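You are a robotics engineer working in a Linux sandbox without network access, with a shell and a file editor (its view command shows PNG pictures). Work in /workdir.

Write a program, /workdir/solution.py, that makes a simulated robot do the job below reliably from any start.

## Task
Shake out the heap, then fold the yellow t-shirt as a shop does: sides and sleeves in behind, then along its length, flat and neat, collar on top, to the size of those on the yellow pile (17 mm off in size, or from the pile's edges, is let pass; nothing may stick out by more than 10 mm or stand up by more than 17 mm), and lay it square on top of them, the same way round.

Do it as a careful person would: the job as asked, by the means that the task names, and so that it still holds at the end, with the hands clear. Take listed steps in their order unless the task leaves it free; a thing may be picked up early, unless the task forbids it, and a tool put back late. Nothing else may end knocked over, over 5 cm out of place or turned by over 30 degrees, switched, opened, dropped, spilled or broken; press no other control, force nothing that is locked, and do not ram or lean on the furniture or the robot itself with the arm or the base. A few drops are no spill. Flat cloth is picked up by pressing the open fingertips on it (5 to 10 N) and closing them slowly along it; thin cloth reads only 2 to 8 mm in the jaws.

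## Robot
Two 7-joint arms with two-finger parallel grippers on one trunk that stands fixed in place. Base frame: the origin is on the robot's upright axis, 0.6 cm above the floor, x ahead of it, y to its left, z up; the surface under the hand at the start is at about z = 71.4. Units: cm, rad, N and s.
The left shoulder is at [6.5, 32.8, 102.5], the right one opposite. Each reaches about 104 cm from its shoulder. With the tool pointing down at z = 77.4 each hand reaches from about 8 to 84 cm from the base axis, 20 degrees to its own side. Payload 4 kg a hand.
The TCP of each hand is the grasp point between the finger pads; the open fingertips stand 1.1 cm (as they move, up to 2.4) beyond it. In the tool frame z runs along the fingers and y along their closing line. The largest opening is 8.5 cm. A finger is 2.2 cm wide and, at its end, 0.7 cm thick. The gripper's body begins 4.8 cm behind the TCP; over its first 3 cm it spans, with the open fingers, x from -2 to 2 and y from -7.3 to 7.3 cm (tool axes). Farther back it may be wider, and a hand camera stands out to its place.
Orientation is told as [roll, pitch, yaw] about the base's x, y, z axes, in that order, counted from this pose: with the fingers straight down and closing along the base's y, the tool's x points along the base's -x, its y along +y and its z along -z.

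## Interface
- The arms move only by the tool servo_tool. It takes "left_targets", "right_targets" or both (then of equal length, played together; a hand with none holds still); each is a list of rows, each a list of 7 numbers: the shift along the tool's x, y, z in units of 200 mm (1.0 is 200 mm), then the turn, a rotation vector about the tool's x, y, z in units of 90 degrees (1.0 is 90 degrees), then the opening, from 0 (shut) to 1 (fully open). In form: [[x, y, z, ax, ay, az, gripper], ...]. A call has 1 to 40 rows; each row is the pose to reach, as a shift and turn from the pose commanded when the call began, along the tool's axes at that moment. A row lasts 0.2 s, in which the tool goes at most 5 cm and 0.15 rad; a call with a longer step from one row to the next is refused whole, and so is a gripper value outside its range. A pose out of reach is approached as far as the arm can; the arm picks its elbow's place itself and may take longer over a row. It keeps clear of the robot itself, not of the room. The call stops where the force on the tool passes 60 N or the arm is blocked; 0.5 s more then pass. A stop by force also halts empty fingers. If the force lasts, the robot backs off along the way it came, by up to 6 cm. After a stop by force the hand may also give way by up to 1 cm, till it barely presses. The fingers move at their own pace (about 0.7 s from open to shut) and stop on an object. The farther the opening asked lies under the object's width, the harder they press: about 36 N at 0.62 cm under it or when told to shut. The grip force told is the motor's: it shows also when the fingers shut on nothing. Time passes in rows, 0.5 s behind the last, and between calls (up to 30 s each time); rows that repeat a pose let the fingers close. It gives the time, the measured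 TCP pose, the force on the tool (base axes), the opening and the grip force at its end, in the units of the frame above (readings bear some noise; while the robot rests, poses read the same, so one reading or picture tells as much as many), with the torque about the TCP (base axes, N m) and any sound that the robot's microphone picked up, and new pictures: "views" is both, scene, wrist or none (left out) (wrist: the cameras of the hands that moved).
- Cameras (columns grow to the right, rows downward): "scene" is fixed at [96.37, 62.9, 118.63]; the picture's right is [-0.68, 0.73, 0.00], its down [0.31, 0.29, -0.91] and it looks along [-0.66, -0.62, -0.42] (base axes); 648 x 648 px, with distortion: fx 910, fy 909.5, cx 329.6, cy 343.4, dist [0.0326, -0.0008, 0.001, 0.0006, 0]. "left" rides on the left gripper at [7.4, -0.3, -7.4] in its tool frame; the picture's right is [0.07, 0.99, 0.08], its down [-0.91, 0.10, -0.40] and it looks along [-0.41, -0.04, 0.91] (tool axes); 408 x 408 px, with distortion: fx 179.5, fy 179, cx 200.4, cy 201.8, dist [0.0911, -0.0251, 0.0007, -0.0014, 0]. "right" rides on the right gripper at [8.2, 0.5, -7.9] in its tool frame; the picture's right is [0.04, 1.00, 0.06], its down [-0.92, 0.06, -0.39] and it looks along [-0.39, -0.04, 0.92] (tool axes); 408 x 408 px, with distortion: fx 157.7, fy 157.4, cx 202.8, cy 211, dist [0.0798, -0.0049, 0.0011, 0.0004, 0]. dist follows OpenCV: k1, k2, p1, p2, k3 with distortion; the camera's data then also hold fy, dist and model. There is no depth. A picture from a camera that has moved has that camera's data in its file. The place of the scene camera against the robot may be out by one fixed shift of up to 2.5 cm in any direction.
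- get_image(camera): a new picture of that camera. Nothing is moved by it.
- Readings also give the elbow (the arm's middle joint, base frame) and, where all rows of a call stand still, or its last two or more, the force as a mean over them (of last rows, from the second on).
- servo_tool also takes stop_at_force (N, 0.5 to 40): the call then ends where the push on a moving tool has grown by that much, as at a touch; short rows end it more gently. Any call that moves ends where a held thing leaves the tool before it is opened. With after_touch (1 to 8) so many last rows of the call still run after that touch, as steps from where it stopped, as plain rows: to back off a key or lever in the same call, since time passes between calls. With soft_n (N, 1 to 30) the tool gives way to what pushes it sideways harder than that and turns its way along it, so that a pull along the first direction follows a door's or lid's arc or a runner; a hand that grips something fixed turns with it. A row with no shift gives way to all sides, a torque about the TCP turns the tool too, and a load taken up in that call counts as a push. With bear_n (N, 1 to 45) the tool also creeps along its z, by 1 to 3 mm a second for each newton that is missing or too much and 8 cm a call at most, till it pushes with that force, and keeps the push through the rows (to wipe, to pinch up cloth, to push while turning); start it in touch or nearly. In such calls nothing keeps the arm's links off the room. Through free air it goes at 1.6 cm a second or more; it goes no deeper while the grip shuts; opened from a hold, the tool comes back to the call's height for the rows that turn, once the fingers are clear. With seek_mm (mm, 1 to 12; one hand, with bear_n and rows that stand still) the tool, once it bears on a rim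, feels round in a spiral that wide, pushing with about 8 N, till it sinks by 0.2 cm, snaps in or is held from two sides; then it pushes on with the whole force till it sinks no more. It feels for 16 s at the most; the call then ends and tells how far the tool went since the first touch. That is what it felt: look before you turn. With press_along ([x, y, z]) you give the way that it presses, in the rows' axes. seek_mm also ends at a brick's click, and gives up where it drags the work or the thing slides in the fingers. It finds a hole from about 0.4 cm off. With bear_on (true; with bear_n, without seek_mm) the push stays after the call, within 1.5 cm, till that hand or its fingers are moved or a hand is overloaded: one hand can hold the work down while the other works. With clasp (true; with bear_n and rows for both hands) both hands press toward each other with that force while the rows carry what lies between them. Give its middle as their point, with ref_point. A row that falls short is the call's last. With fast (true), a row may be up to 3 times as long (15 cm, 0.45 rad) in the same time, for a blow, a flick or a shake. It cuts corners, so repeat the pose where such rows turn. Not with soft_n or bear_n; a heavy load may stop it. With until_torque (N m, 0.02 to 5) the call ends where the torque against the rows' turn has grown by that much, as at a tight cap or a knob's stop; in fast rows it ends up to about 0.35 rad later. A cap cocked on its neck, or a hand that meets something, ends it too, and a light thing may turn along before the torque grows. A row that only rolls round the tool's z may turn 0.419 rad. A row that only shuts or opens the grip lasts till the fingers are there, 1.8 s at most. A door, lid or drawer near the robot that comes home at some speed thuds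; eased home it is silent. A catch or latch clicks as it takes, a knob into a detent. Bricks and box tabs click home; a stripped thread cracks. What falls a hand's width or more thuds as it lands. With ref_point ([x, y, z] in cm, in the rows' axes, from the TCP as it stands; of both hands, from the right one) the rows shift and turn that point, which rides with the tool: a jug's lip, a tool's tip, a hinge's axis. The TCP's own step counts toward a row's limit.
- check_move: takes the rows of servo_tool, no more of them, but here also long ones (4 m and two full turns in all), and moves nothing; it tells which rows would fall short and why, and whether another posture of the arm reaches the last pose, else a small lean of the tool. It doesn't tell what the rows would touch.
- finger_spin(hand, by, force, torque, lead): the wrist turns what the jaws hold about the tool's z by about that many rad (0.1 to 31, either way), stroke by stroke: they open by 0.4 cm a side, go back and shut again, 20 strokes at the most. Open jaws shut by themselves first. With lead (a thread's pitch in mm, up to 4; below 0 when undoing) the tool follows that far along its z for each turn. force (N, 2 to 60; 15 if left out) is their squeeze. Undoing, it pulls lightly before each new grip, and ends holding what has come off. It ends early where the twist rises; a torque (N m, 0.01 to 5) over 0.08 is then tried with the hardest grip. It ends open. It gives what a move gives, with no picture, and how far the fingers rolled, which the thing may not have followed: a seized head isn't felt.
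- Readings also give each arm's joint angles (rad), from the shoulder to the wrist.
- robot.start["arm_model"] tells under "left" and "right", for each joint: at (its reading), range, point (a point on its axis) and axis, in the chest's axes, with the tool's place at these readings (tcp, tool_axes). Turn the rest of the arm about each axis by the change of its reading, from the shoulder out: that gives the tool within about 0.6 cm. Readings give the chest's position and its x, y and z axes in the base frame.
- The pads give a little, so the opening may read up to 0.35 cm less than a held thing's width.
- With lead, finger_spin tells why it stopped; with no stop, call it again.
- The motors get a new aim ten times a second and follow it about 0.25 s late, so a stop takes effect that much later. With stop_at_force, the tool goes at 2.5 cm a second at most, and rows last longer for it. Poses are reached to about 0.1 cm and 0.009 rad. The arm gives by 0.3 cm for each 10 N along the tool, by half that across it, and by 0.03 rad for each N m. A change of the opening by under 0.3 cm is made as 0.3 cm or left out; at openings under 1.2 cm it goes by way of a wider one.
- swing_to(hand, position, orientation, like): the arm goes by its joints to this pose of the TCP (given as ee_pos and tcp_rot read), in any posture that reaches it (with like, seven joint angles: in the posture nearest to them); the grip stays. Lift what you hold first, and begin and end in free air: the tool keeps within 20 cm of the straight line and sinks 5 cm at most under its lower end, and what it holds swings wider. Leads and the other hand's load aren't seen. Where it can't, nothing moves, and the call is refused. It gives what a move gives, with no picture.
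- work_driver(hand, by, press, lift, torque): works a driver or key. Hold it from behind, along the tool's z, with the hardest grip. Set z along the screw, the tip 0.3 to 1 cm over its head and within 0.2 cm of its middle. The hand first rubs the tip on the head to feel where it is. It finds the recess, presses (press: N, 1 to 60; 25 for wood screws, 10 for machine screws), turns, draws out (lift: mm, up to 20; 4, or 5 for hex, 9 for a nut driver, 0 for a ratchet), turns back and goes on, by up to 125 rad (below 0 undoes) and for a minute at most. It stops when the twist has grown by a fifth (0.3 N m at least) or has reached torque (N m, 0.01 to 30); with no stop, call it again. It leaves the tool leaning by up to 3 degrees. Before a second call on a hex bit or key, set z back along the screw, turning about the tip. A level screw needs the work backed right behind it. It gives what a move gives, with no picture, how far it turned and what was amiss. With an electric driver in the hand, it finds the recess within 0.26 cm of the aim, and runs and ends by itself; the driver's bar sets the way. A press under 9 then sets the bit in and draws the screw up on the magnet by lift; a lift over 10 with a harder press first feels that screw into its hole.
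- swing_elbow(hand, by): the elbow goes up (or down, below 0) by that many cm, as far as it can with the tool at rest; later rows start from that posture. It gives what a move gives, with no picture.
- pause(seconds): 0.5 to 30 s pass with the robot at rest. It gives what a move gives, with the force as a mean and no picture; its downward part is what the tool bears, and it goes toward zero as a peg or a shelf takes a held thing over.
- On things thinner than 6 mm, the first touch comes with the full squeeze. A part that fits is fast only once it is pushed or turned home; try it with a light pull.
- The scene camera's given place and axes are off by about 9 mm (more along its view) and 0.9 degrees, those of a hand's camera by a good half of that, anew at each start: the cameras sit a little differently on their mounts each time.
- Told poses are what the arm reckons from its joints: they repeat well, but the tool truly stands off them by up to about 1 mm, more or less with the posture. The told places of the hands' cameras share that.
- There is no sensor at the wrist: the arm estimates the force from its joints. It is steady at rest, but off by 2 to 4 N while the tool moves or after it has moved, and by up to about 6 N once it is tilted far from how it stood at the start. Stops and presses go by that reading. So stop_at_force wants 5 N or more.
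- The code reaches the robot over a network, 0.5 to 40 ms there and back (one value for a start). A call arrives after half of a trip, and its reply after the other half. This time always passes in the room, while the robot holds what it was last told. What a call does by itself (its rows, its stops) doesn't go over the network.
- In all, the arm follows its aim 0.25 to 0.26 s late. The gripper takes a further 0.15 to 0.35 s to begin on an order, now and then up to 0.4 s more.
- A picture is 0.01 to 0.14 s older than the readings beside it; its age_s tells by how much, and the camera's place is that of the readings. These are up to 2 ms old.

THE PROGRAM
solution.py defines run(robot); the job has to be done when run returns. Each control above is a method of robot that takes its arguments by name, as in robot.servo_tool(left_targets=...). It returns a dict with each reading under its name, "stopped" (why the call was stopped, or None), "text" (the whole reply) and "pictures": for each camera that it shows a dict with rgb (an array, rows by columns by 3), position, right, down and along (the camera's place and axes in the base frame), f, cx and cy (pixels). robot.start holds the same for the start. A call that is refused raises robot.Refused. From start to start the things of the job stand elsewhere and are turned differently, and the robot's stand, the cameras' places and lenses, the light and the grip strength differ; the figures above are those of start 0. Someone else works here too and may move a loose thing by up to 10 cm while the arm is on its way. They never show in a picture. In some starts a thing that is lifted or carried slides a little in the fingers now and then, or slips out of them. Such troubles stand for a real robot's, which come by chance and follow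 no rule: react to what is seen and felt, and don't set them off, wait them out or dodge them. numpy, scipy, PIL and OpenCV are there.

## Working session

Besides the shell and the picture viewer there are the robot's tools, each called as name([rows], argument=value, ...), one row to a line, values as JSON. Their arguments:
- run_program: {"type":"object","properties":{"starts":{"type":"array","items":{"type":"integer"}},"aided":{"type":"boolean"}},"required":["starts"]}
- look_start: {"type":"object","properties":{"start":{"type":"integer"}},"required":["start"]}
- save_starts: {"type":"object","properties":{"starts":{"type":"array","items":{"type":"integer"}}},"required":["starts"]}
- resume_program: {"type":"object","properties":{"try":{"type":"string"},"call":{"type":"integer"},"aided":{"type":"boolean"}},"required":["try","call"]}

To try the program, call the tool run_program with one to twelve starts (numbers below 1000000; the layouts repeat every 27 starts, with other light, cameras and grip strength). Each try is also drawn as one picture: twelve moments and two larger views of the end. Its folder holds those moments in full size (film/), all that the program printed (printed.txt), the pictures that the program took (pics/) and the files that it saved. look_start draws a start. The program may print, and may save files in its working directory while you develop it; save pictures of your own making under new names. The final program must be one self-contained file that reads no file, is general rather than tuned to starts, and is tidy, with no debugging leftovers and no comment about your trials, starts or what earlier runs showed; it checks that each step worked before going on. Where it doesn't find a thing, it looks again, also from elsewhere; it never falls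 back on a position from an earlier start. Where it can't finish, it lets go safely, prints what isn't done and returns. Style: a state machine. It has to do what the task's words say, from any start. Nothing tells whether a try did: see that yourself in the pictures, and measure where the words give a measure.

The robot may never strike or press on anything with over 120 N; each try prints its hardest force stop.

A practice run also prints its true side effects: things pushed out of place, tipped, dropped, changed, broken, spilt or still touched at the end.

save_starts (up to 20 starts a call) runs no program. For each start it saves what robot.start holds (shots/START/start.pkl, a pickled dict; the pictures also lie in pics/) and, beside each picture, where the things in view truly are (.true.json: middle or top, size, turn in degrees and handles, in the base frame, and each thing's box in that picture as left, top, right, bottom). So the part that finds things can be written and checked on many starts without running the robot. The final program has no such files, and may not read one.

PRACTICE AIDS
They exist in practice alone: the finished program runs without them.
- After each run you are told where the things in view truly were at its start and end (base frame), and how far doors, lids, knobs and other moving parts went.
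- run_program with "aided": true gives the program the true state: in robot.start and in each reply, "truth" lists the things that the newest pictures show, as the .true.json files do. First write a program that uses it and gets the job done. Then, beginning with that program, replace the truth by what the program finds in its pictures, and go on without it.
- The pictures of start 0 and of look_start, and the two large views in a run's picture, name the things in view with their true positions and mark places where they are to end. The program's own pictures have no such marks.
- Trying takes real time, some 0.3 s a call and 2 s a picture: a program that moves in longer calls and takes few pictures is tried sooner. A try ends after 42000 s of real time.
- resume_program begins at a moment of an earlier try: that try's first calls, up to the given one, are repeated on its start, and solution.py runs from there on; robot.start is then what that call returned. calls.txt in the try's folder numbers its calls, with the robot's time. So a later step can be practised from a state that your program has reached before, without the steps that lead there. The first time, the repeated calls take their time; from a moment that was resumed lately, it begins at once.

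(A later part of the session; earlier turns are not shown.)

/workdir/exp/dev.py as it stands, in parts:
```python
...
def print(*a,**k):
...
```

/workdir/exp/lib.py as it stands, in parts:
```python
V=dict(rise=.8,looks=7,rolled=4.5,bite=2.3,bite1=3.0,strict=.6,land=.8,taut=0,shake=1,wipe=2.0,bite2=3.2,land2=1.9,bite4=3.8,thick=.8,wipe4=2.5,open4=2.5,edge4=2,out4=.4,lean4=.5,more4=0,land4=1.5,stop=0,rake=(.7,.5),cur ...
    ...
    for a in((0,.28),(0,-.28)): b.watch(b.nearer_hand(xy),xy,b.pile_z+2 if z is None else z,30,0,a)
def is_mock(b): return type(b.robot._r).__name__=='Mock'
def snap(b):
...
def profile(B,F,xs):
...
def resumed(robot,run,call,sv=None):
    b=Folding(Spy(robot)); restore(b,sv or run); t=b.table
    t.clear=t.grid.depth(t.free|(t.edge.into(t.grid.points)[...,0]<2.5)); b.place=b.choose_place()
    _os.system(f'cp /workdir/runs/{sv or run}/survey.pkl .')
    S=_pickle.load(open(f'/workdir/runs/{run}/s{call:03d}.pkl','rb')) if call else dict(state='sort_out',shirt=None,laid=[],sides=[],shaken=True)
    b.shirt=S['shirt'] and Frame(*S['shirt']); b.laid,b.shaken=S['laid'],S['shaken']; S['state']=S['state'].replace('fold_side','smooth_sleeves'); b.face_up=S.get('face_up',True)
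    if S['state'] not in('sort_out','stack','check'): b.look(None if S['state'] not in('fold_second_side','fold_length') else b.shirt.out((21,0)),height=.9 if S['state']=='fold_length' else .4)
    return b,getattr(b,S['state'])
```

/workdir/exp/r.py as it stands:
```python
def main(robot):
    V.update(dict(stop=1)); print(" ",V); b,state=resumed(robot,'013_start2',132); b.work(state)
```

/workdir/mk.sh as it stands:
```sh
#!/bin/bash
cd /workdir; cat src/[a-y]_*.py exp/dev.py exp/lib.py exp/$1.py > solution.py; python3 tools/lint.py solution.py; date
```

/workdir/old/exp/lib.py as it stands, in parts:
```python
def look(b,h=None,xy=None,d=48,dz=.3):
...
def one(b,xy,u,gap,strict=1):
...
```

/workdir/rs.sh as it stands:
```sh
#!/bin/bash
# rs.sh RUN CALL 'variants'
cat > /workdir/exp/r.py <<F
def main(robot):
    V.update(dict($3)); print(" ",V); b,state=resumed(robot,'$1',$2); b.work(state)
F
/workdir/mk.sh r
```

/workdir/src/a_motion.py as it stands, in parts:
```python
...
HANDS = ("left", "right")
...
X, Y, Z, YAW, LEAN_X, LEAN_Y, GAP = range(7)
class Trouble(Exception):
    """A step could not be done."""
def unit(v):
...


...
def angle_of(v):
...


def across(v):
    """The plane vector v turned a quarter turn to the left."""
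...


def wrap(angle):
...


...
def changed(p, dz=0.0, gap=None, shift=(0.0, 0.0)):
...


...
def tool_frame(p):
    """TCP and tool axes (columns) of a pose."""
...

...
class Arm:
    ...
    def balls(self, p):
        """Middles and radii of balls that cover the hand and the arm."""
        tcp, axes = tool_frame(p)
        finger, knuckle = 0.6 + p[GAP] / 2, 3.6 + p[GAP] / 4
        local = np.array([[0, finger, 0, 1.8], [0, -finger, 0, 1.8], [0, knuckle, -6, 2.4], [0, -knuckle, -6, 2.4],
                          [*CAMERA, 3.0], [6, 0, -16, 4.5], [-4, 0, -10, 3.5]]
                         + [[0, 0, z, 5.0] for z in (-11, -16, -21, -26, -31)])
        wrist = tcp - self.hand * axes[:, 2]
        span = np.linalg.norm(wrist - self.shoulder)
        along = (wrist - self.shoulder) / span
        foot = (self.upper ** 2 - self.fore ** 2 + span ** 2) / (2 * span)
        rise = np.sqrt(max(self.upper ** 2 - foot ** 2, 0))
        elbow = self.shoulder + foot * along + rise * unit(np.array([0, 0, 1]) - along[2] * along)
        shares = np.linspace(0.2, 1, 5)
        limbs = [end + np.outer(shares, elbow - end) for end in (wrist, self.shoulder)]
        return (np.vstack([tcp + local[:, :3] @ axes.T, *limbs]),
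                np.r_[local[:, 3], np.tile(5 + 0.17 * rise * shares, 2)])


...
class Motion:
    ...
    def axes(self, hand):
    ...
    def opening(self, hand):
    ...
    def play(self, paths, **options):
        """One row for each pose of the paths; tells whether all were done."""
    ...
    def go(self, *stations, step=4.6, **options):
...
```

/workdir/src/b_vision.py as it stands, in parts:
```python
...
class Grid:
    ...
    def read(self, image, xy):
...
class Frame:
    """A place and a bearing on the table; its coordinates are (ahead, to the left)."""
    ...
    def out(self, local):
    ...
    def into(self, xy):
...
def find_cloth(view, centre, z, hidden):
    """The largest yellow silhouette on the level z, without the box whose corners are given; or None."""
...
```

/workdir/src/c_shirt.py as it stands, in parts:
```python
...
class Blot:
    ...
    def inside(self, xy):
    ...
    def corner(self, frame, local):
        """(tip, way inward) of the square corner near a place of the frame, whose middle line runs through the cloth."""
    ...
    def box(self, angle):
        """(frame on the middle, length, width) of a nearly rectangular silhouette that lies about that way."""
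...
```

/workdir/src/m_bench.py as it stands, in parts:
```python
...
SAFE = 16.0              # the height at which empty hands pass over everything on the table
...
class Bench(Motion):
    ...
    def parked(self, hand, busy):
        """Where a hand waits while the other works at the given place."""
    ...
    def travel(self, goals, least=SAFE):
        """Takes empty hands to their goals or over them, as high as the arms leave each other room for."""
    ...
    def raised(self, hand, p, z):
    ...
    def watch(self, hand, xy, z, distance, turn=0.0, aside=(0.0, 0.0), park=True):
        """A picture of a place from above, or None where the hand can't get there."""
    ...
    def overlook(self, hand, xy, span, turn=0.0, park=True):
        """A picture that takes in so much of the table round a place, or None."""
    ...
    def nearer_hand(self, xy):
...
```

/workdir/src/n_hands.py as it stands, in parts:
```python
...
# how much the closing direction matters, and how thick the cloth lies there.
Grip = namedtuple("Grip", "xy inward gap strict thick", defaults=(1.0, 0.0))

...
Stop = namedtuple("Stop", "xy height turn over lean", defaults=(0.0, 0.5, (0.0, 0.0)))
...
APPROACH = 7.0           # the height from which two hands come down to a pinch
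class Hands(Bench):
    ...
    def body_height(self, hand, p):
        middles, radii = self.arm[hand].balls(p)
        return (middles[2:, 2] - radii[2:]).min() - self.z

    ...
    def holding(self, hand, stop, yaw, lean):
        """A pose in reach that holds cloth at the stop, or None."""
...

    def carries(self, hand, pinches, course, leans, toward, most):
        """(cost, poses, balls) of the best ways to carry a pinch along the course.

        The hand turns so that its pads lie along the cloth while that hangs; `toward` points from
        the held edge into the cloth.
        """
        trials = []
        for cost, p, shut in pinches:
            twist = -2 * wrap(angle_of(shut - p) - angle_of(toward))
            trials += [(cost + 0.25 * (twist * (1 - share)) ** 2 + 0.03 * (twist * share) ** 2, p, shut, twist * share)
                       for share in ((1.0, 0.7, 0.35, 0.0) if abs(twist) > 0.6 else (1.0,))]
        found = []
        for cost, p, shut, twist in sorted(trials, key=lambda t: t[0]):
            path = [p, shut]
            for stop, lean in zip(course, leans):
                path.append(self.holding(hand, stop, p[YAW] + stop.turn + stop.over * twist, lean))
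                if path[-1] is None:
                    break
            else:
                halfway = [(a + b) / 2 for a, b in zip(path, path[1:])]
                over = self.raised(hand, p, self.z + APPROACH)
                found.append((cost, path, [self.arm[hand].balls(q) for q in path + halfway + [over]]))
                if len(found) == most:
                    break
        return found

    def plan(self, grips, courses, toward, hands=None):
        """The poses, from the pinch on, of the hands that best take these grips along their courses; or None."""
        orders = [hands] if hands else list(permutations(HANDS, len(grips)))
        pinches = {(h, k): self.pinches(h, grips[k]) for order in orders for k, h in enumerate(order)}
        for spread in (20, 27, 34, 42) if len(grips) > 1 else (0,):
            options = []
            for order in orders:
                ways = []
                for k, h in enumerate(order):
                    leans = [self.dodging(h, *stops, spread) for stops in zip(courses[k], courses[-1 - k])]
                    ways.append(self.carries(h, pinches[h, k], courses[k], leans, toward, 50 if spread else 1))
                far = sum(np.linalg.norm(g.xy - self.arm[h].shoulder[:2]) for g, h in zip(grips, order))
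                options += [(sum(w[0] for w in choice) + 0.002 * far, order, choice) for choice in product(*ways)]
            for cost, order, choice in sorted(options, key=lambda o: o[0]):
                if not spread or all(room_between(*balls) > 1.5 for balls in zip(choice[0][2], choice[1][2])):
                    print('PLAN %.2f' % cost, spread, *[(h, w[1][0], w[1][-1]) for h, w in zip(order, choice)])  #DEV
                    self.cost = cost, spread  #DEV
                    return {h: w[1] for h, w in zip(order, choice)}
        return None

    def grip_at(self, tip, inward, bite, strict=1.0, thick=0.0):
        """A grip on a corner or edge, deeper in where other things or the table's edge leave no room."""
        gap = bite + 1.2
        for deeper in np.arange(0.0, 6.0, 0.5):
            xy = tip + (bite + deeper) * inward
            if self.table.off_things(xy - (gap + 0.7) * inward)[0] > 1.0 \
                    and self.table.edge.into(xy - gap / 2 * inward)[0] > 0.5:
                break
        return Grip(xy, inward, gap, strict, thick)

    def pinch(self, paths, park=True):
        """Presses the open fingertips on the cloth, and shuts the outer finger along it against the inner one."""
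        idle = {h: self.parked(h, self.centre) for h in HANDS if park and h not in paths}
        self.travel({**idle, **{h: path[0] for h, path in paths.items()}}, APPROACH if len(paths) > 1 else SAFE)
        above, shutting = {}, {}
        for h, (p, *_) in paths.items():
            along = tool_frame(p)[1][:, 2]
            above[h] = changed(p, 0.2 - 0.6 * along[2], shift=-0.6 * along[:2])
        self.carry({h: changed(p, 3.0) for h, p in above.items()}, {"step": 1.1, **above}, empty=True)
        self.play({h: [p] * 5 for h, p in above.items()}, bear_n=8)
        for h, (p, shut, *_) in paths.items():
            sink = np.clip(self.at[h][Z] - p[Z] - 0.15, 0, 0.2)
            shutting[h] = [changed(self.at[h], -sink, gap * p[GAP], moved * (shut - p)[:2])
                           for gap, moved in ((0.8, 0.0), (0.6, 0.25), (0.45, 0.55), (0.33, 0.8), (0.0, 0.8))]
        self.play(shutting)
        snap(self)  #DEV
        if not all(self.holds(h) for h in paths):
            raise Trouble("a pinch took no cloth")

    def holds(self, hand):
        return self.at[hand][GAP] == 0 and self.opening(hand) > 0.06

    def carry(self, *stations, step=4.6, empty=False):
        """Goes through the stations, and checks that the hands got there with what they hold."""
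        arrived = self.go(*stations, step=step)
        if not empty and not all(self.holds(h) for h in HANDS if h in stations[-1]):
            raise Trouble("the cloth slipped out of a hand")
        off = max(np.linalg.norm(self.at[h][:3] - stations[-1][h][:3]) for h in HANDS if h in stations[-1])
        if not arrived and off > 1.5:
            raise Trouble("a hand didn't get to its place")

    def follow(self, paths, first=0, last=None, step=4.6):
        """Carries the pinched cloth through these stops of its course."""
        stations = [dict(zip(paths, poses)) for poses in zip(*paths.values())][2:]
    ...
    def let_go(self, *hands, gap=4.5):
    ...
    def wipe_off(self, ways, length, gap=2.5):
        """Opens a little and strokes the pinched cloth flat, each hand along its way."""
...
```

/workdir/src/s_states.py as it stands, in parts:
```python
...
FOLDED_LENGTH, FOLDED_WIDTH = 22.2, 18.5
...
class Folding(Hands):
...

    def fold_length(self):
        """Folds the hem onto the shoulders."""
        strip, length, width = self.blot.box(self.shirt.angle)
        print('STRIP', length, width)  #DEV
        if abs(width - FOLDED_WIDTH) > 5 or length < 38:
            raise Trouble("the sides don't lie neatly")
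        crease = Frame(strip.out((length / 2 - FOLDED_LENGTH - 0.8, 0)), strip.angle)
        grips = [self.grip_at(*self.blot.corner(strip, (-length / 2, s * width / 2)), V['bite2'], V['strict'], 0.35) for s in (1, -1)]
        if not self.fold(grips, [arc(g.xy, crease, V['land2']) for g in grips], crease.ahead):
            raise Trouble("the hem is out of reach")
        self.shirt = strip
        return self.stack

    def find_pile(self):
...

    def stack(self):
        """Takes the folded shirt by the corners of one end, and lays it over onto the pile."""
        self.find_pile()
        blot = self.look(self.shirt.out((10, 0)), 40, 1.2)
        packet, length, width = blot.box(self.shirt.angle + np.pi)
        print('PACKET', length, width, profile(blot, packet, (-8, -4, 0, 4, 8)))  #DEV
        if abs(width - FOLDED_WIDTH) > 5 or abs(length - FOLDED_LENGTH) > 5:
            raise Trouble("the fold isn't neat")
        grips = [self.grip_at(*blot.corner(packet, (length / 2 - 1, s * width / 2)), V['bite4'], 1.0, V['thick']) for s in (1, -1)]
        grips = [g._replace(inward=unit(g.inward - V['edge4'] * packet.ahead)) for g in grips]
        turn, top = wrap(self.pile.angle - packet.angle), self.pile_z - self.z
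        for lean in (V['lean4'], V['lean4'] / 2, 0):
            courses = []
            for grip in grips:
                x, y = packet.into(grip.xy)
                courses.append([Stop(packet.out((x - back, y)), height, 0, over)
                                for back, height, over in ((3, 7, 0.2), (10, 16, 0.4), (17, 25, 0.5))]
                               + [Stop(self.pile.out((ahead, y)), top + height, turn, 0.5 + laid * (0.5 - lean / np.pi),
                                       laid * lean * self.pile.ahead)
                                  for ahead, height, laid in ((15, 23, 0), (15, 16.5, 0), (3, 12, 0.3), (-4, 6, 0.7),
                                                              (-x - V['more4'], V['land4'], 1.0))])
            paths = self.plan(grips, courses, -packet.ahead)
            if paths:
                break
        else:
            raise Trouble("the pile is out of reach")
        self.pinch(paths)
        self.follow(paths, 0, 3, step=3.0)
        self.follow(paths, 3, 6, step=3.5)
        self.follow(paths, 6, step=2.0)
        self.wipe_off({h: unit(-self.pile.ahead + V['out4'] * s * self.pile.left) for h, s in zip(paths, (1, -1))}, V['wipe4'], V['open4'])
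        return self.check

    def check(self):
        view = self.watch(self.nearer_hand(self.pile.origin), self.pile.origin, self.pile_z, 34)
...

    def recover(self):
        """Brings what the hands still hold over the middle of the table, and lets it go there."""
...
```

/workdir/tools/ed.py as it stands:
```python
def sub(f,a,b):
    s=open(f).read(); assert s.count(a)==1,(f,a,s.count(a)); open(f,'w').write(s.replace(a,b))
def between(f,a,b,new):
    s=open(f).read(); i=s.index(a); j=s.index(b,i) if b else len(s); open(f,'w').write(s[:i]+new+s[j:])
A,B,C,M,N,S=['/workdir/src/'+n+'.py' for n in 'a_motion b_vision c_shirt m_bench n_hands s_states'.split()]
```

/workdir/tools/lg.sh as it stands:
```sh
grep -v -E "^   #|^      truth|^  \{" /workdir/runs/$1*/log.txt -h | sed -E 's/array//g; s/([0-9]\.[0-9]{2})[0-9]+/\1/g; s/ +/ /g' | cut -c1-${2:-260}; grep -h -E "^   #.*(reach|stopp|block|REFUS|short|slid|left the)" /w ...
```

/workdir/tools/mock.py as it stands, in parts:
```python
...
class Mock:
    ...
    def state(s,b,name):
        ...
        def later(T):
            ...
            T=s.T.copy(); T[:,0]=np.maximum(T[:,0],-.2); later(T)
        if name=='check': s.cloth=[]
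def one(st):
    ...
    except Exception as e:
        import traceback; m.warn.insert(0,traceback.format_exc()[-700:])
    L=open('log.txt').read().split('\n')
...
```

View /workdir/view/a.png

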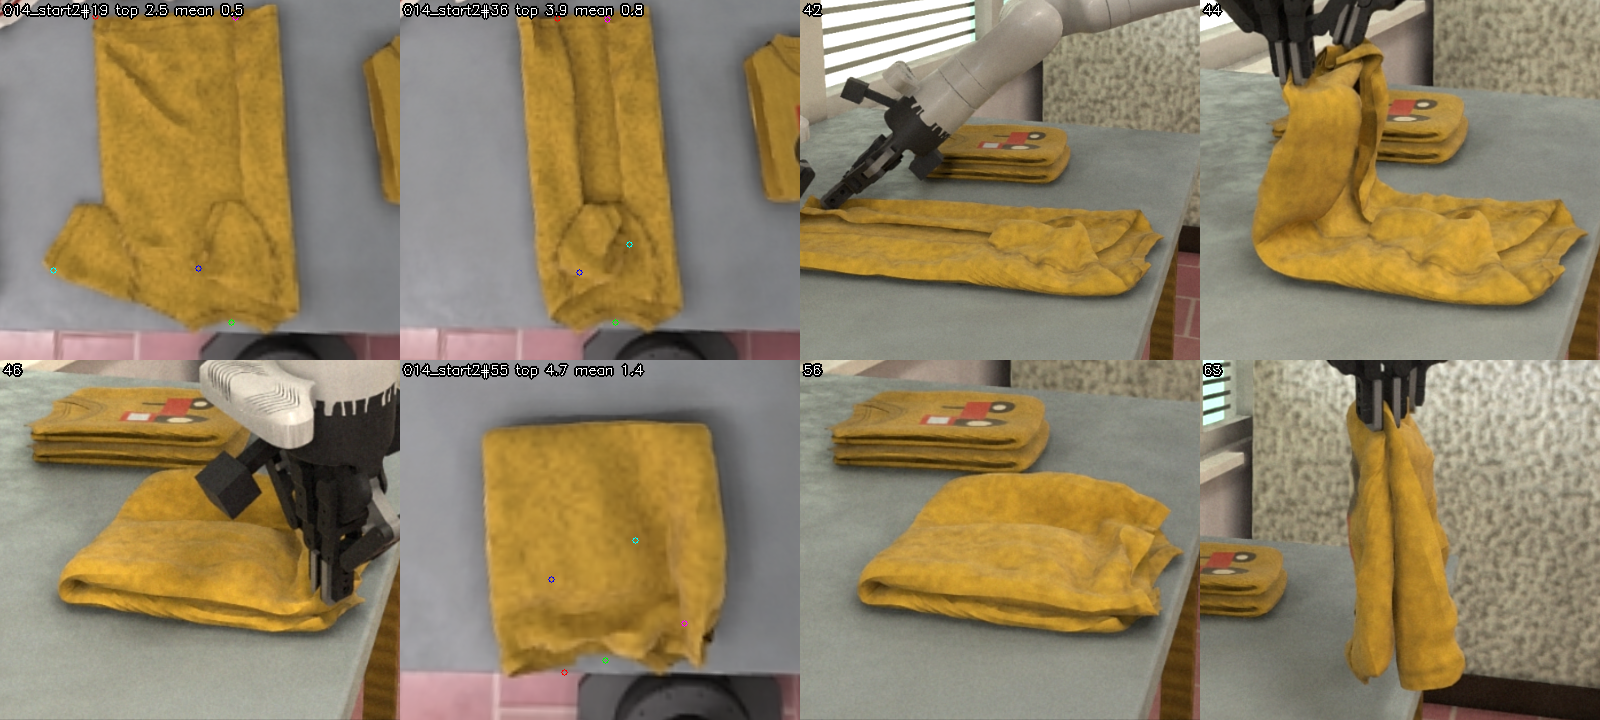

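View /workdir/runs/014_start2/film.png

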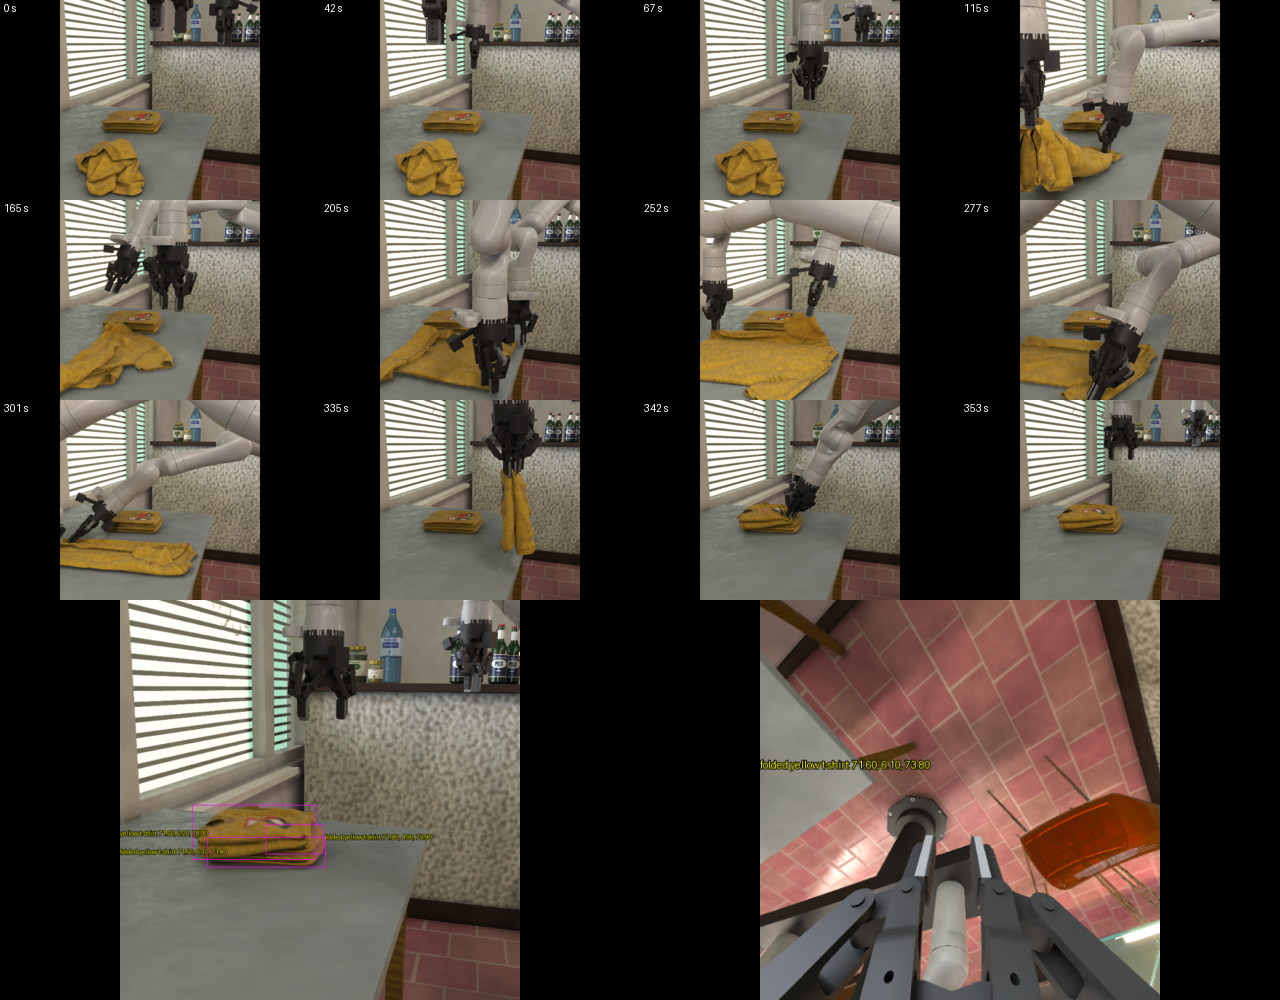

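```bash
cd /workdir && python3 - <<'E'
exec(open('tools/ed.py').read())
between(N,'    def carries','    def plan','''    def carries(self, hand, pinches, course, dodges, toward, most):
        """(cost, poses, balls) of the best ways to carry a pinch along the course.

        As far as it can, the hand turns and leans with the cloth between its pads, so that this is
        bent but not wrung; `toward` points from the held edge into the cloth.
        """
        cloth, trials = Frame((0, 0), angle_of(toward)), []
        for cost, p, shut in pinches:
            closing, lean = unit(cloth.into((shut - p)[:2])), cloth.into(p[LEAN_X:GAP])
            twist, slant = -2 * angle_of(closing), angle_of(closing) + lean @ across(closing)
            for turned, leant in ((1, 1), (1, 0.5), (1, 0), (0.7, 0), (0.35, 0), (0, 0))[:6 if abs(twist) > 0.6 else 3]:
                hanging = leant * np.sign(slant) * np.clip(abs(slant) - V['slack'], 0, V['slant'])
                wrung = 0.25 * (twist * (1 - turned)) ** 2 + V['wrung'] * (slant - hanging) ** 2
                trials.append((cost + wrung + 0.03 * (twist * turned) ** 2, p, shut, twist * turned, leant * lean, hanging))
        found = []
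        for cost, p, shut, twist, lying, hanging in sorted(trials, key=lambda t: t[0]):
            path = [p, shut]
            for stop, dodge in zip(course, dodges):
                flat = 1 - 2 * stop.over
                lean = Frame((0, 0), cloth.angle + stop.turn).out(lying * (flat, abs(flat)) + (0, (1 - abs(flat)) * hanging))
                lean += unit(dodge) * max(0, unit(dodge) @ (dodge - lean))
                path.append(self.holding(hand, stop, p[YAW] + stop.turn + stop.over * twist, lean))
                if path[-1] is None:
                    break
            else:
                halfway = [(a + b) / 2 for a, b in zip(path[1:], path[2:])]
                over = self.raised(hand, p, self.z + APPROACH)
                found.append((cost, path, [self.arm[hand].balls(q) for q in path + halfway + [over]]))
                if len(found) == most:
                    break
        return found

''')
sub(N,"*[(h, w[1][0], w[1][-1]) for","*[(h, w[1][0][:6], w[1][4][3:6], w[1][-1][3:6]) for")
sub(A,'''        return (np.vstack([tcp + local[:, :3] @ axes.T, *limbs]),
                np.r_[local[:, 3], np.tile(5 + 0.17 * rise * shares, 2)])''','''        column = self.shoulder - np.outer([0, 7, 14, 21], [0, 0, 1])
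        return (np.vstack([tcp + local[:, :3] @ axes.T, *limbs, column]),
                np.r_[local[:, 3], np.tile(5 + 0.17 * rise * shares, 2), [5.5] * 4])''')
sub(S,'''        crease = Frame(strip.out((length / 2 - FOLDED_LENGTH - 0.8, 0)), strip.angle)
        grips = [self.grip_at(*self.blot.corner(strip, (-length / 2, s * width / 2)), V['bite2'], V['strict'], 0.35) for s in (1, -1)]
''','''        crease = Frame(strip.out((-V['short'] / 2, 0)), strip.angle)
        grips = self.end_grips(strip, width / 2 - V['in2'], V['bite2'], 0.35)
''')
sub(S,'''    def fold_length(self):''','''    def end_grips(self, frame, aside, bite, thick):
        """Grips through all layers on the rear end of a folded piece, so far to each side of its middle line."""
        grips = []
        for side in (1, -1):
            line = frame.out(np.linspace((-30, side * aside), (0, side * aside), 300))
            xy = line[np.argmax(self.blot.inside(line) > 0)] + bite * frame.ahead
            grips.append(Grip(xy, unit(frame.ahead - V['diag'] * side * frame.left), 4.8, 0.6, thick))
        return grips

    def fold_length(self):''')
sub(S,'''        self.shirt = strip
        return self.stack
''','''        self.shirt = Frame(strip.out((FOLDED_LENGTH / 2, 0)), strip.angle)
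        return self.draw_from_edge

    def look_at_packet(self):
        """Finds the folded shirt; gives its length and width."""
        self.shirt, length, width = self.look(self.shirt.origin, 42, 1.5).box(self.shirt.angle)
        print('PACKET', length, width, profile(self.blot, self.shirt, (-8, -4, 0, 4, 8)))  #DEV
        if abs(width - FOLDED_WIDTH) > 5 or abs(length - FOLDED_LENGTH) > 5:
            raise Trouble("the fold isn't neat")
        return length, width

    def draw_from_edge(self):
        """Draws the folded shirt away from the table's edge, so that fingers have room before its collar."""
        length, _ = self.look_at_packet()
        packet = self.shirt
        way = 5.5 - self.table.edge.into(packet.out((length / 2, 0)))[0]
        if way > 2:
            grip = self.grip_at(packet.out((-length / 2, 0)), packet.ahead, 2.8, 2.0, 0.3)
            paths = self.plan([grip], [[Stop(grip.xy - d * packet.ahead, 0.8, 0, 0) for d in (0.5, way)]], packet.ahead)
            if not paths:
                raise Trouble("the fold is out of reach")
            self.pinch(paths)
            self.follow(paths, step=1.5)
            self.wipe_off({h: -packet.ahead for h in paths}, 1.0, 3.5)
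        return self.stack
''')
between(S,'    def stack(self)','    def recover','''    def stack(self):
        """Takes the folded shirt by its shoulders, and lays it over onto the pile."""
        self.find_pile()
        length, width = self.look_at_packet()
        packet = Frame(self.shirt.origin, self.shirt.angle + np.pi)
        grips = self.end_grips(packet, V['y4'], V['bite4'], V['thick'])
        turn, top = wrap(self.pile.angle - packet.angle), self.pile_z - self.z
        courses = []
        for grip in grips:
            x, y = packet.into(grip.xy)
            courses.append([Stop(packet.out((x + ahead, y)), height, 0, over)
                            for ahead, height, over in ((3, 7, 0.2), (10, 16, 0.4), (17, 25, 0.5))]
                           + [Stop(self.pile.out((ahead, y)), top + height, turn, over)
                              for ahead, height, over in ((-15, 23, 0.5), (-15, 16.5, 0.5), (-3, 12, 0.65), (4, 6, 0.85),
                                                          (V['more4'] - x, V['land4'], 1.0))])
        paths = self.plan(grips, courses, packet.ahead)
        if not paths:
            raise Trouble("the pile is out of reach")
        self.pinch(paths)
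        self.follow(paths, 0, 3, step=3.0)
        self.follow(paths, 3, 6, step=3.5)
        self.follow(paths, 6, step=2.0)
        self.wipe_off({h: unit(self.pile.ahead + V['out4'] * s * self.pile.left) for h, s in zip(paths, (1, -1))}, V['wipe4'], V['open4'])
        return self.check

    def check(self):
        view = self.overlook(self.nearer_hand(self.pile.origin), self.pile.origin, 44)
        snap(self); stereo(self)  #DEV
        blot = find_cloth(view, self.pile.origin, self.pile_z + 1.8, None)
        top, length, width = blot.box(self.pile.angle)
        print('RESULT', self.pile.into(top.origin), np.degrees(top.angle - self.pile.angle), length, width, profile(blot, self.pile, (-8, -4, 0, 4, 8)))  #DEV
        return None

''')
L='exp/lib.py'
between(L,'V=dict','def is_mock','''V=dict(rise=.8,looks=7,rolled=4.5,bite=2.3,bite1=3.0,strict=.6,land=.8,taut=0,shake=1,wipe=2.0,bite2=2.3,in2=3.2,land2=1.9,bite4=3.4,y4=6.3,thick=.8,wipe4=3,open4=2.5,out4=.2,more4=0,land4=1.8,stop=0,rake=(.7,.5),curl=.8,spare=99,short=2.2,diag=.3,slack=.3,slant=.9,wrung=.4)
def stereo(b,xy=None):
    if is_mock(b): return
    xy=b.pile.origin if xy is None else xy; h=b.nearer_hand(xy); o=b.eye[h].outer_slope
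    for a in(.22,-.22): b.watch(h,xy,b.pile_z+2,30/(o+.6),0,((o-.6)/2,a))
''')
sub(L,"not in('sort_out','stack','check')","not in('sort_out','stack','check','draw_from_edge')")
sub('tools/mock.py',"        if name=='check':","        if name=='draw_from_edge': later(s.T-[6,0])\n        if name=='check':")
E
./mk.sh f2; time OMP_NUM_THREADS=1 python3 tools/mock.py 0 2 8 12 19 20 23 25; grep PLAN /tmp/mock/2/log.txt | sed -E 's/array//g; s/ +/ /g'
```

```text
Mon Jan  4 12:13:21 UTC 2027
0 t=413 cpu=68 sort_out 35 sort_out: the shirt wouldn't come to lie neatly
2 t=418 cpu=68 sort_out 35 sort_out: the shirt wouldn't come to lie neatly
8 t=411 cpu=63 sort_out 35 sort_out: the shirt wouldn't come to lie neatly
12 t=407 cpu=63 sort_out 35 sort_out: the shirt wouldn't come to lie neatly
19 t=414 cpu=68 sort_out 35 sort_out: the shirt wouldn't come to lie neatly
20 t=415 cpu=67 sort_out 35 sort_out: the shirt wouldn't come to lie neatly
23 t=407 cpu=70 sort_out 35 sort_out: the shirt wouldn't come to lie neatly
25 t=411 cpu=70 sort_out 35 sort_out: the shirt wouldn't come to lie neatly
real	4m29.631s
user	8m49.286s
sys	0m3.897s
```

```bash
cd /workdir && python3 - <<'E'
exec(open('tools/ed.py').read())
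sub(N,"(middles[2:, 2] - radii[2:])","(middles[2:12, 2] - radii[2:12])")
E
./mk.sh f2; time OMP_NUM_THREADS=1 timeout 300 python3 tools/mock.py 0 2 8 12 19 20 23 25; grep PLAN /tmp/mock/2/log.txt | sed -E 's/array//g; s/ +/ /g'
```

```text
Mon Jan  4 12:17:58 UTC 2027
0 t=224 cpu=10 draw_from_edge 16 0.46 20 1.36 20 1.26 20 1.36 20 0.93 20 slide 0  1.18 20 1.53 20 IndexError: list index out of range
        try: main(robot)
         ~~~~^^^^^^^
  File "/workdir/solution.py", line 1573, in main
    print(" ",V); Folding(Spy(robot)).work()
                  ~~~~~~~~~~~~~~~~~~~~~~~~^^
  File "/workdir/solution.py", line 1107, in work
    state = state()
  File "/workdir/solution.py", line 1425, in draw_from_edge
    paths = self.plan([grip], [[Stop(grip.xy - d * packet.ahead, 0.8, 0, 0) for d in (0.5, way)]], packet.ahead)
  File "/workdir/solution.py", line 986, in plan
    print('PLAN %.2f' % cost, spread, *[(h, w[1][0][:6], w[1][4][3:6], w[1][-1][3:6]) for h, w in zip(order, choice)])  #DEV
                                                         ~~~~^^^
IndexError: list index out of range

2 t=228 cpu=9 draw_from_edge 16 0.45 20 0.52 20 2.74 20 0.52 20 0.60 20 slide 0  1.90 20 1.95 20 IndexError: list index out of range
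        try: main(robot)
         ~~~~^^^^^^^
  File "/workdir/solution.py", line 1573, in main
    print(" ",V); Folding(Spy(robot)).work()
                  ~~~~~~~~~~~~~~~~~~~~~~~~^^
  File "/workdir/solution.py", line 1107, in work
    state = state()
  File "/workdir/solution.py", line 1425, in draw_from_edge
    paths = self.plan([grip], [[Stop(grip.xy - d * packet.ahead, 0.8, 0, 0) for d in (0.5, way)]], packet.ahead)
  File "/workdir/solution.py", line 986, in plan
    print('PLAN %.2f' % cost, spread, *[(h, w[1][0][:6], w[1][4][3:6], w[1][-1][3:6]) for h, w in zip(order, choice)])  #DEV
                                                         ~~~~^^^
IndexError: list index out of range

8 t=230 cpu=9 draw_from_edge 16 0.47 20 0.62 20 2.33 20 0.61 20 0.65 20 slide 0  1.74 20 2.24 20 IndexError: list index out of range
        try: main(robot)
         ~~~~^^^^^^^
  File "/workdir/solution.py", line 1573, in main
    print(" ",V); Folding(Spy(robot)).work()
                  ~~~~~~~~~~~~~~~~~~~~~~~~^^
  File "/workdir/solution.py", line 1107, in work
    state = state()
  File "/workdir/solution.py", line 1425, in draw_from_edge
    paths = self.plan([grip], [[Stop(grip.xy - d * packet.ahead, 0.8, 0, 0) for d in (0.5, way)]], packet.ahead)
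  File "/workdir/solution.py", line 986, in plan
    print('PLAN %.2f' % cost, spread, *[(h, w[1][0][:6], w[1][4][3:6], w[1][-1][3:6]) for h, w in zip(order, choice)])  #DEV
                                                         ~~~~^^^
IndexError: list index out of range

12 t=227 cpu=9 draw_from_edge 16 0.47 20 0.53 20 3.09 20 0.53 20 0.65 20 slide 0  1.72 20 2.47 20 IndexError: list index out of range
        try: main(robot)
         ~~~~^^^^^^^
  File "/workdir/solution.py", line 1573, in main
    print(" ",V); Folding(Spy(robot)).work()
                  ~~~~~~~~~~~~~~~~~~~~~~~~^^
  File "/workdir/solution.py", line 1107, in work
    state = state()
  File "/workdir/solution.py", line 1425, in draw_from_edge
    paths = self.plan([grip], [[Stop(grip.xy - d * packet.ahead, 0.8, 0, 0) for d in (0.5, way)]], packet.ahead)
  File "/workdir/solution.py", line 986, in plan
    print('PLAN %.2f' % cost, spread, *[(h, w[1][0][:6], w[1][4][3:6], w[1][-1][3:6]) for h, w in zip(order, choice)])  #DEV
                                                         ~~~~^^^
IndexError: list index out of range

19 t=230 cpu=9 draw_from_edge 16 0.46 20 1.13 20 1.66 20 1.12 20 0.75 20 slide 0  1.87 20 2.82 20 IndexError: list index out of range
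        try: main(robot)
         ~~~~^^^^^^^
  File "/workdir/solution.py", line 1573, in main
    print(" ",V); Folding(Spy(robot)).work()
                  ~~~~~~~~~~~~~~~~~~~~~~~~^^
  File "/workdir/solution.py", line 1107, in work
    state = state()
  File "/workdir/solution.py", line 1425, in draw_from_edge
    paths = self.plan([grip], [[Stop(grip.xy - d * packet.ahead, 0.8, 0, 0) for d in (0.5, way)]], packet.ahead)
  File "/workdir/solution.py", line 986, in plan
    print('PLAN %.2f' % cost, spread, *[(h, w[1][0][:6], w[1][4][3:6], w[1][-1][3:6]) for h, w in zip(order, choice)])  #DEV
                                                         ~~~~^^^
IndexError: list index out of range

20 t=231 cpu=9 draw_from_edge 16 0.46 20 0.52 20 3.01 20 0.52 20 0.53 20 slide 0  1.98 20 2.73 20 IndexError: list index out of range
        try: main(robot)
         ~~~~^^^^^^^
  File "/workdir/solution.py", line 1573, in main
    print(" ",V); Folding(Spy(robot)).work()
                  ~~~~~~~~~~~~~~~~~~~~~~~~^^
  File "/workdir/solution.py", line 1107, in work
    state = state()
  File "/workdir/solution.py", line 1425, in draw_from_edge
    paths = self.plan([grip], [[Stop(grip.xy - d * packet.ahead, 0.8, 0, 0) for d in (0.5, way)]], packet.ahead)
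  File "/workdir/solution.py", line 986, in plan
    print('PLAN %.2f' % cost, spread, *[(h, w[1][0][:6], w[1][4][3:6], w[1][-1][3:6]) for h, w in zip(order, choice)])  #DEV
                                                         ~~~~^^^
IndexError: list index out of range

23 t=228 cpu=8 draw_from_edge 16 0.46 20 1.65 20 2.25 20 1.77 20 0.90 20 slide 0  1.32 20 1.62 20 IndexError: list index out of range
        try: main(robot)
         ~~~~^^^^^^^
  File "/workdir/solution.py", line 1573, in main
    print(" ",V); Folding(Spy(robot)).work()
                  ~~~~~~~~~~~~~~~~~~~~~~~~^^
  File "/workdir/solution.py", line 1107, in work
    state = state()
  File "/workdir/solution.py", line 1425, in draw_from_edge
    paths = self.plan([grip], [[Stop(grip.xy - d * packet.ahead, 0.8, 0, 0) for d in (0.5, way)]], packet.ahead)
  File "/workdir/solution.py", line 986, in plan
    print('PLAN %.2f' % cost, spread, *[(h, w[1][0][:6], w[1][4][3:6], w[1][-1][3:6]) for h, w in zip(order, choice)])  #DEV
                                                         ~~~~^^^
IndexError: list index out of range

25 t=225 cpu=9 draw_from_edge 16 0.47 20 1.40 20 1.97 20 1.40 20 0.58 20 slide 0  2.78 20 3.25 20 IndexError: list index out of range
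        try: main(robot)
         ~~~~^^^^^^^
  File "/workdir/solution.py", line 1573, in main
    print(" ",V); Folding(Spy(robot)).work()
                  ~~~~~~~~~~~~~~~~~~~~~~~~^^
  File "/workdir/solution.py", line 1107, in work
    state = state()
  File "/workdir/solution.py", line 1425, in draw_from_edge
    paths = self.plan([grip], [[Stop(grip.xy - d * packet.ahead, 0.8, 0, 0) for d in (0.5, way)]], packet.ahead)
  File "/workdir/solution.py", line 986, in plan
    print('PLAN %.2f' % cost, spread, *[(h, w[1][0][:6], w[1][4][3:6], w[1][-1][3:6]) for h, w in zip(order, choice)])  #DEV
                                                         ~~~~^^^
IndexError: list index out of range

EXC IndexError('list index out of range')
EXC IndexError('list index out of range')
EXC IndexError('list index out of range')
EXC IndexError('list index out of range')
EXC IndexError('list index out of range')
EXC IndexError('list index out of range')
EXC IndexError('list index out of range')
EXC IndexError('list index out of range')
PLAN 0.45 20 ('left', ([35.7 , 42.71, 72.74, 0.99, 0. , 0. ]), ([ 1.78, 0.1 , -0.47]), ([2.57, 0. , 0. ])) ('right', ([41.73, 13.18, 72.74, 2.3 , 0. , 0. ]), ([1.78, 0.05, 0.33]), ([1.26, 0.52, 0.39]))
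PLAN 0.52 20 ('right', ([44.25, 12.62, 72.74, -0.24, 0. , 0. ]), ([1.18, 0.08, 0.21]), ([1.26, 0.52, 0.39])) ('left', ([73.24, 21.08, 72.74, 0.81, 0. , 0. ]), ([ 1.18, 0.01, -0.19]), ([2.31, 0. , 0. ]))
PLAN 2.74 20 ('right', ([80.64, 20.7 , 73.42, 0.74, 0.48, 0.44]), ([2.09, 0.74, 0.75]), ([3.11, 0.34, 0.29])) ('left', ([74.4 , 51.21, 72.74, -0.57, 0. , -0. ]), ([-0.37, 0.45, -0.18]), ([-0.5 , 0.25, -0.17]))
PLAN 0.52 20 ('right', ([44.43, 12.77, 72.74, -0.24, 0. , 0. ]), ([1.18, 0.08, 0.21]), ([1.26, 0.52, 0.39])) ('left', ([73.18, 21.27, 72.74, 0.81, 0. , 0. ]), ([ 1.18, 0.01, -0.19]), ([2.31, 0. , 0. ]))
PLAN 0.60 20 ('left', ([80.65, 20.72, 72.96, 0.73, 0.15, 0.13]), ([ 0.23, 0.04, -0.01]), ([-0.28, 0.19, -0.05])) ('right', ([52.15, 6.69, 72.65, 0.34, 0. , 0. ]), ([0.23, 0.17, 0.33]), ([0.12, 0.25, 0.61]))
PLAN 1.90 20 ('left', ([73.92, 51.32, 73.01, -0.31, 0.24, -0.08]), ([0.18, 0. , 0. ]), ([0.67, 0.2 , 0.15])) ('right', ([40.41, 51.07, 73.3 , 1.24, 0.2 , 0.57]), ([0.18, 0.58, 0.55]), ([-0.88, 0.38, 0.28]))
PLAN 1.95 20 ('right', ([78.86, 28.67, 73.72, 0.97, 0.45, 0.78]), ([ 1.78, -0.19, 0.88]), ([ 2.6 , -0.73, 0.53])) ('left', ([76.62, 42.59, 73.06, 2.08, 0.06, -0.25]), ([ 1.78, 0.06, -0.29]), ([ 1.49, 0.06, -0.29]))
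 print('PLAN %.2f' % cost, spread, *[(h, w[1][0][:6], w[1][4][3:6], w[1][-1][3:6]) for h, w in zip(order, choice)]) #DEV
real	0m36.725s
user	1m9.289s
sys	0m2.353s
```

```bash
cd /workdir && sed -i 's/w\[1\]\[4\]\[3:6\]/w[1][:5][-1][3:6]/' src/n_hands.py && sed -i 's/traceback.format_exc()\[-700:\]/traceback.format_exc()[-330:]/' tools/mock.py && ./mk.sh f2; time OMP_NUM_THREADS=1 timeout 300 python3 tools/mock.py 0 2 8 12; grep PLAN /tmp/mock/[02]/log.txt | sed -E 's/array//g; s/ +/ /g' | sed -n '8,9p;17,18p';  ./rs.sh 013_start2 132 'stop=1'
```

```text
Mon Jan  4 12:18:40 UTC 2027
0 t=260 cpu=11 check 18 0.46 20 1.38 20 1.26 20 1.38 20 0.93 20 slide 0  1.18 20 1.53 20 0.15 0  0.50 20
2 t=263 cpu=10 check 18 0.45 20 0.52 20 2.73 20 0.52 20 0.60 20 slide 0  1.92 20 1.95 20 0.13 0  0.49 20
8 t=267 cpu=10 check 18 0.47 20 0.62 20 2.33 20 0.61 20 0.64 20 slide 0  1.92 20 2.24 20 0.15 0  0.50 20
12 t=260 cpu=10 check 18 0.47 20 0.53 20 3.09 20 0.53 20 0.65 20 slide 0  1.72 20 2.46 20 0.14 0  0.50 20
/tmp/mock/0/log.txt:PLAN 0.15 0 ('right', ([65.52, 0.66, 71.44, 1.47, -0.07, 0.01]), ([ 1.47, -0.03, 0.03]), ([ 1.47, -0.03, 0.03]))
/tmp/mock/0/log.txt:PLAN 0.50 20 ('left', ([52.88, 8.9 , 71.63, 1.18, 0.15, -0.06]), ([ 1.47, 0.07, -0.3 ]), ([ 1.85, 0.35, -0.65])) ('right', ([51.64, -5.03, 71.91, -1.38, 0.11, 0.28]), ([-1.67, 0.02, 0.26]), ([-1.88, 0.07, 0.28]))
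/tmp/mock/2/log.txt:PLAN 0.13 0 ('left', ([56.41, 31.55, 72.88, -1.36, -0.07, -0.02]), ([-1.36, -0.07, -0.02]), ([-1.36, -0.07, -0.02]))
/tmp/mock/2/log.txt:PLAN 0.49 20 ('left', ([41.72, 35.54, 73.35, 1.49, 0.15, -0.26]), ([ 1.78, 0.05, -0.25]), ([ 2.26, 0.03, -0.3 ])) ('right', ([44.76, 21.89, 73.07, -1.07, 0.15, 0.08]), ([-1.36, 0.19, 0.5 ]), ([-1.47, 0.21, 0.39]))
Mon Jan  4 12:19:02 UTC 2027
real	0m21.388s
user	0m40.318s
sys	0m1.371s
```

resume_program(try="013_start2", call=132, aided=true)

```text
start 2: the program ran to its end; ended at 279 s after 26 calls; force stops 0; side effects: child tee is still touched; picture: runs/015_start2/film.png
truly, at the start (base frame, cm): yellow t-shirt middle [54.2, 41.7, 75.6], its own corners (two of the hem, then the upper outer ends) [[51.4, 39.6, 72.9], [51.6, 42.4, 73.3], [50.5, 52.4, 73.8], [62.4, 38.9, 72.9]], the middle of its top edge [54.8, 44.7, 78.8], 19% lying open; welcome tray middle [43.5, 76.7, 74.0], turned -74.0 degrees
truly, at the end (base frame, cm): yellow t-shirt middle [55.8, 35.5, 73.3], its own corners (two of the hem, then the upper outer ends) [[74.0, 53.2, 73.7], [78.3, 34.7, 74.5], [44.5, 32.7, 75.0], [41.8, 52.0, 74.1]], the middle of its top edge [38.2, 27.2, 73.0], 74% lying open; embroidered towel middle [81.7, 55.7, 75.3], its own corners [[75.8, 56.8, 72.9], [83.9, 45.8, 72.9], [91.3, 51.7, 72.9], [69.7, 65.9, 73.1]], 20% lying open; brandy flask middle [64.6, 72.1, 77.7], turned -67.0 degrees; brandy flask middle [69.5, 78.1, 77.7], turned -68.0 degrees; welcome tray middle [43.5, 76.7, 74.0], turned -74.0 degrees; brandy flask middle [75.3, 79.9, 77.7], turned -113.0 degrees; brandy flask middle [63.1, 80.5, 77.7], turned -78.0 degrees; brandy flask middle [65.6, 86.5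, 77.7], turned -41.0 degrees
```

```bash
cd /workdir; bash tools/lg.sh 015; python3 tools/pinches.py 015; python3 tools/both.py 015 2:17-120
```

```text
STATE smooth_sleeves 4
CUFFS [0.78 0.91]
STATE fold_first_side 4
PLAN 0.59 20 ('left', ([80.81, 23.58, 72.96, 0.8 , 0.14, 0.14]), ([ 0.3 , 0.04, -0. ]), ([-0.21, 0.2 , -0.04])) ('right', ([52.22, 6.84, 72.65, 0.1 , 0. , 0. ]), ([0.3 , 0.15, 0.29]), ([0.49, 0.23, 0.58]))
SIDE slide 0 moved [-0.23 0.04] -0.18 0.88 [(2, -15.8, 9.1), (10, -15.9, 9.1), (20, -15.9, 9.1), (30, -23.5, 9.1), (38, -16.8, 9.3)]
STATE fold_second_side 20
PLAN 1.78 20 ('left', ([73.07, 53.32, 73.02, -0.25, 0.24, -0.06]), ([0.25, 0. , 0. ]), ([0.74, 0.18, 0.17])) ('right', ([39.58, 51.16, 73.31, 1.21, 0.21, 0.56]), ([0.25, 0.55, 0.53]), ([-0.71, 0.39, 0.24]))
fold_second_side: a pinch took no cloth
STATE recover 26
 2   7 fold_first_side l lean 0.21 dF  6.1 z  0.21  0.23 o 0.24>0.28 | r lean 0.01 dF  7.2 z  0.08  0.14 o 0.28>0.28
 2  24 fold_second_side l lean 0.25 dF  7.9 z  0.19  0.19 o 0.00>- | r lean 0.62 dF  4.7 z  0.14  0.17 o 0.28>-
```

View /workdir/view/a.png

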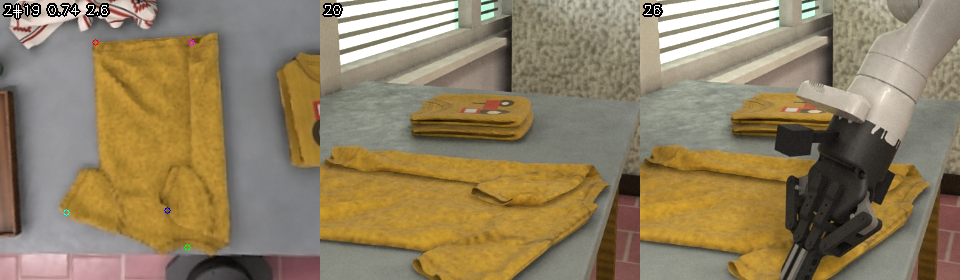

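```bash
cd /workdir && python3 - <<'E'
exec(open('tools/ed.py').read())
between(N,'    def pinch(self','    def holds','''    def pinch(self, paths, park=True):
        """Takes the cloth at the start of each path; a hand that misses tries again farther in."""
        idle = {h: self.parked(h, self.centre) for h in HANDS if park and h not in paths}
        self.travel({**idle, **{h: path[0] for h, path in paths.items()}}, APPROACH if len(paths) > 1 else SAFE)
        ways = {h: unit((path[1] - path[0])[:2]) for h, path in paths.items()}
        missing = list(paths)
        for deeper in (0.0, 0.7, 1.5):
            self.nip({h: changed(paths[h][0], gap=paths[h][0][GAP] + deeper, shift=deeper / 2 * ways[h])
                      for h in missing}, ways)
            snap(self)  #DEV
            missing = [h for h in paths if self.opening(h) < 0.13]
            if not missing:
                return
            print('MISSED', missing)  #DEV
            self.let_go(*missing, gap=2.0)
            self.go({h: changed(self.at[h], 2.5) for h in missing})
        raise Trouble("a pinch took no cloth")

    def nip(self, poses, ways):
        """Presses the open fingertips on the cloth, and shuts the outer finger along it against the inner one."""
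        above, shutting = {}, {}
        for h, p in poses.items():
            along = tool_frame(p)[1][:, 2]
            above[h] = changed(p, 0.2 - 0.6 * along[2], shift=-0.6 * along[:2])
        self.carry({h: changed(p, 3.0) for h, p in above.items()}, {"step": 1.1, **above}, empty=True)
        self.play({h: [p] * 5 for h, p in above.items()}, bear_n=8)
        for h, p in poses.items():
            sink = np.clip(self.at[h][Z] - p[Z] - 0.1, 0, 0.2)
            shutting[h] = [changed(self.at[h], -sink, gap * p[GAP], moved * p[GAP] * ways[h])
                           for gap, moved in ((0.8, 0.0), (0.6, 0.12), (0.45, 0.27), (0.33, 0.4), (0.0, 0.4))]
        self.play(shutting)

''')
sub(N,'strict=1.0, thick=0.0):','strict=1.0, thick=0.13):')
sub(N,'Grip = namedtuple("Grip", "xy inward gap strict thick", defaults=(1.0, 0.0))','Grip = namedtuple("Grip", "xy inward gap strict thick")')
sub('exp/lib.py','bite=2.3','bite=2.5')
E
./rs.sh 013_start2 132 'stop=1'
```

```text
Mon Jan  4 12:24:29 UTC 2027
```

resume_program(try="013_start2", call=132, aided=true)

```text
start 2: the program ran to its end; ended at 277 s after 26 calls; force stops 0; side effects: child tee is still touched; picture: runs/016_start2/film.png
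truly, at the start (base frame, cm): yellow t-shirt middle [54.2, 41.7, 75.6], its own corners (two of the hem, then the upper outer ends) [[51.4, 39.6, 72.9], [51.6, 42.4, 73.3], [50.5, 52.4, 73.8], [62.4, 38.9, 72.9]], the middle of its top edge [54.8, 44.7, 78.8], 19% lying open; welcome tray middle [43.5, 76.7, 74.0], turned -74.0 degrees
truly, at the end (base frame, cm): yellow t-shirt middle [56.0, 33.9, 74.5], its own corners (two of the hem, then the upper outer ends) [[72.3, 53.3, 73.5], [78.2, 35.4, 73.6], [44.3, 32.8, 74.3], [45.7, 38.9, 84.5]], the middle of its top edge [38.1, 27.0, 73.0], 63% lying open; embroidered towel middle [81.7, 55.7, 75.3], its own corners [[75.8, 56.8, 72.9], [83.9, 45.8, 72.9], [91.3, 51.7, 72.9], [69.7, 65.9, 73.1]], 20% lying open; brandy flask middle [64.6, 72.1, 77.7], turned -67.0 degrees; brandy flask middle [69.5, 78.1, 77.7], turned -68.0 degrees; brandy flask middle [75.3, 79.9, 77.7], turned -113.0 degrees; brandy flask middle [63.1, 80.5, 77.7], turned -78.0 degrees; folded yellow t-shirt middle [71.6, 6.1, 73.8], turned -71.0 degrees; brandy flask middle [65.6, 86.5, 77.7], turned -41.0 degrees; folded yellow t-shirt middle [71.8, 4.9, 75.9], turned -69.0 degrees; welcome tray middle [43.5, 76.7, 74.0], turned -74.0 degrees
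```

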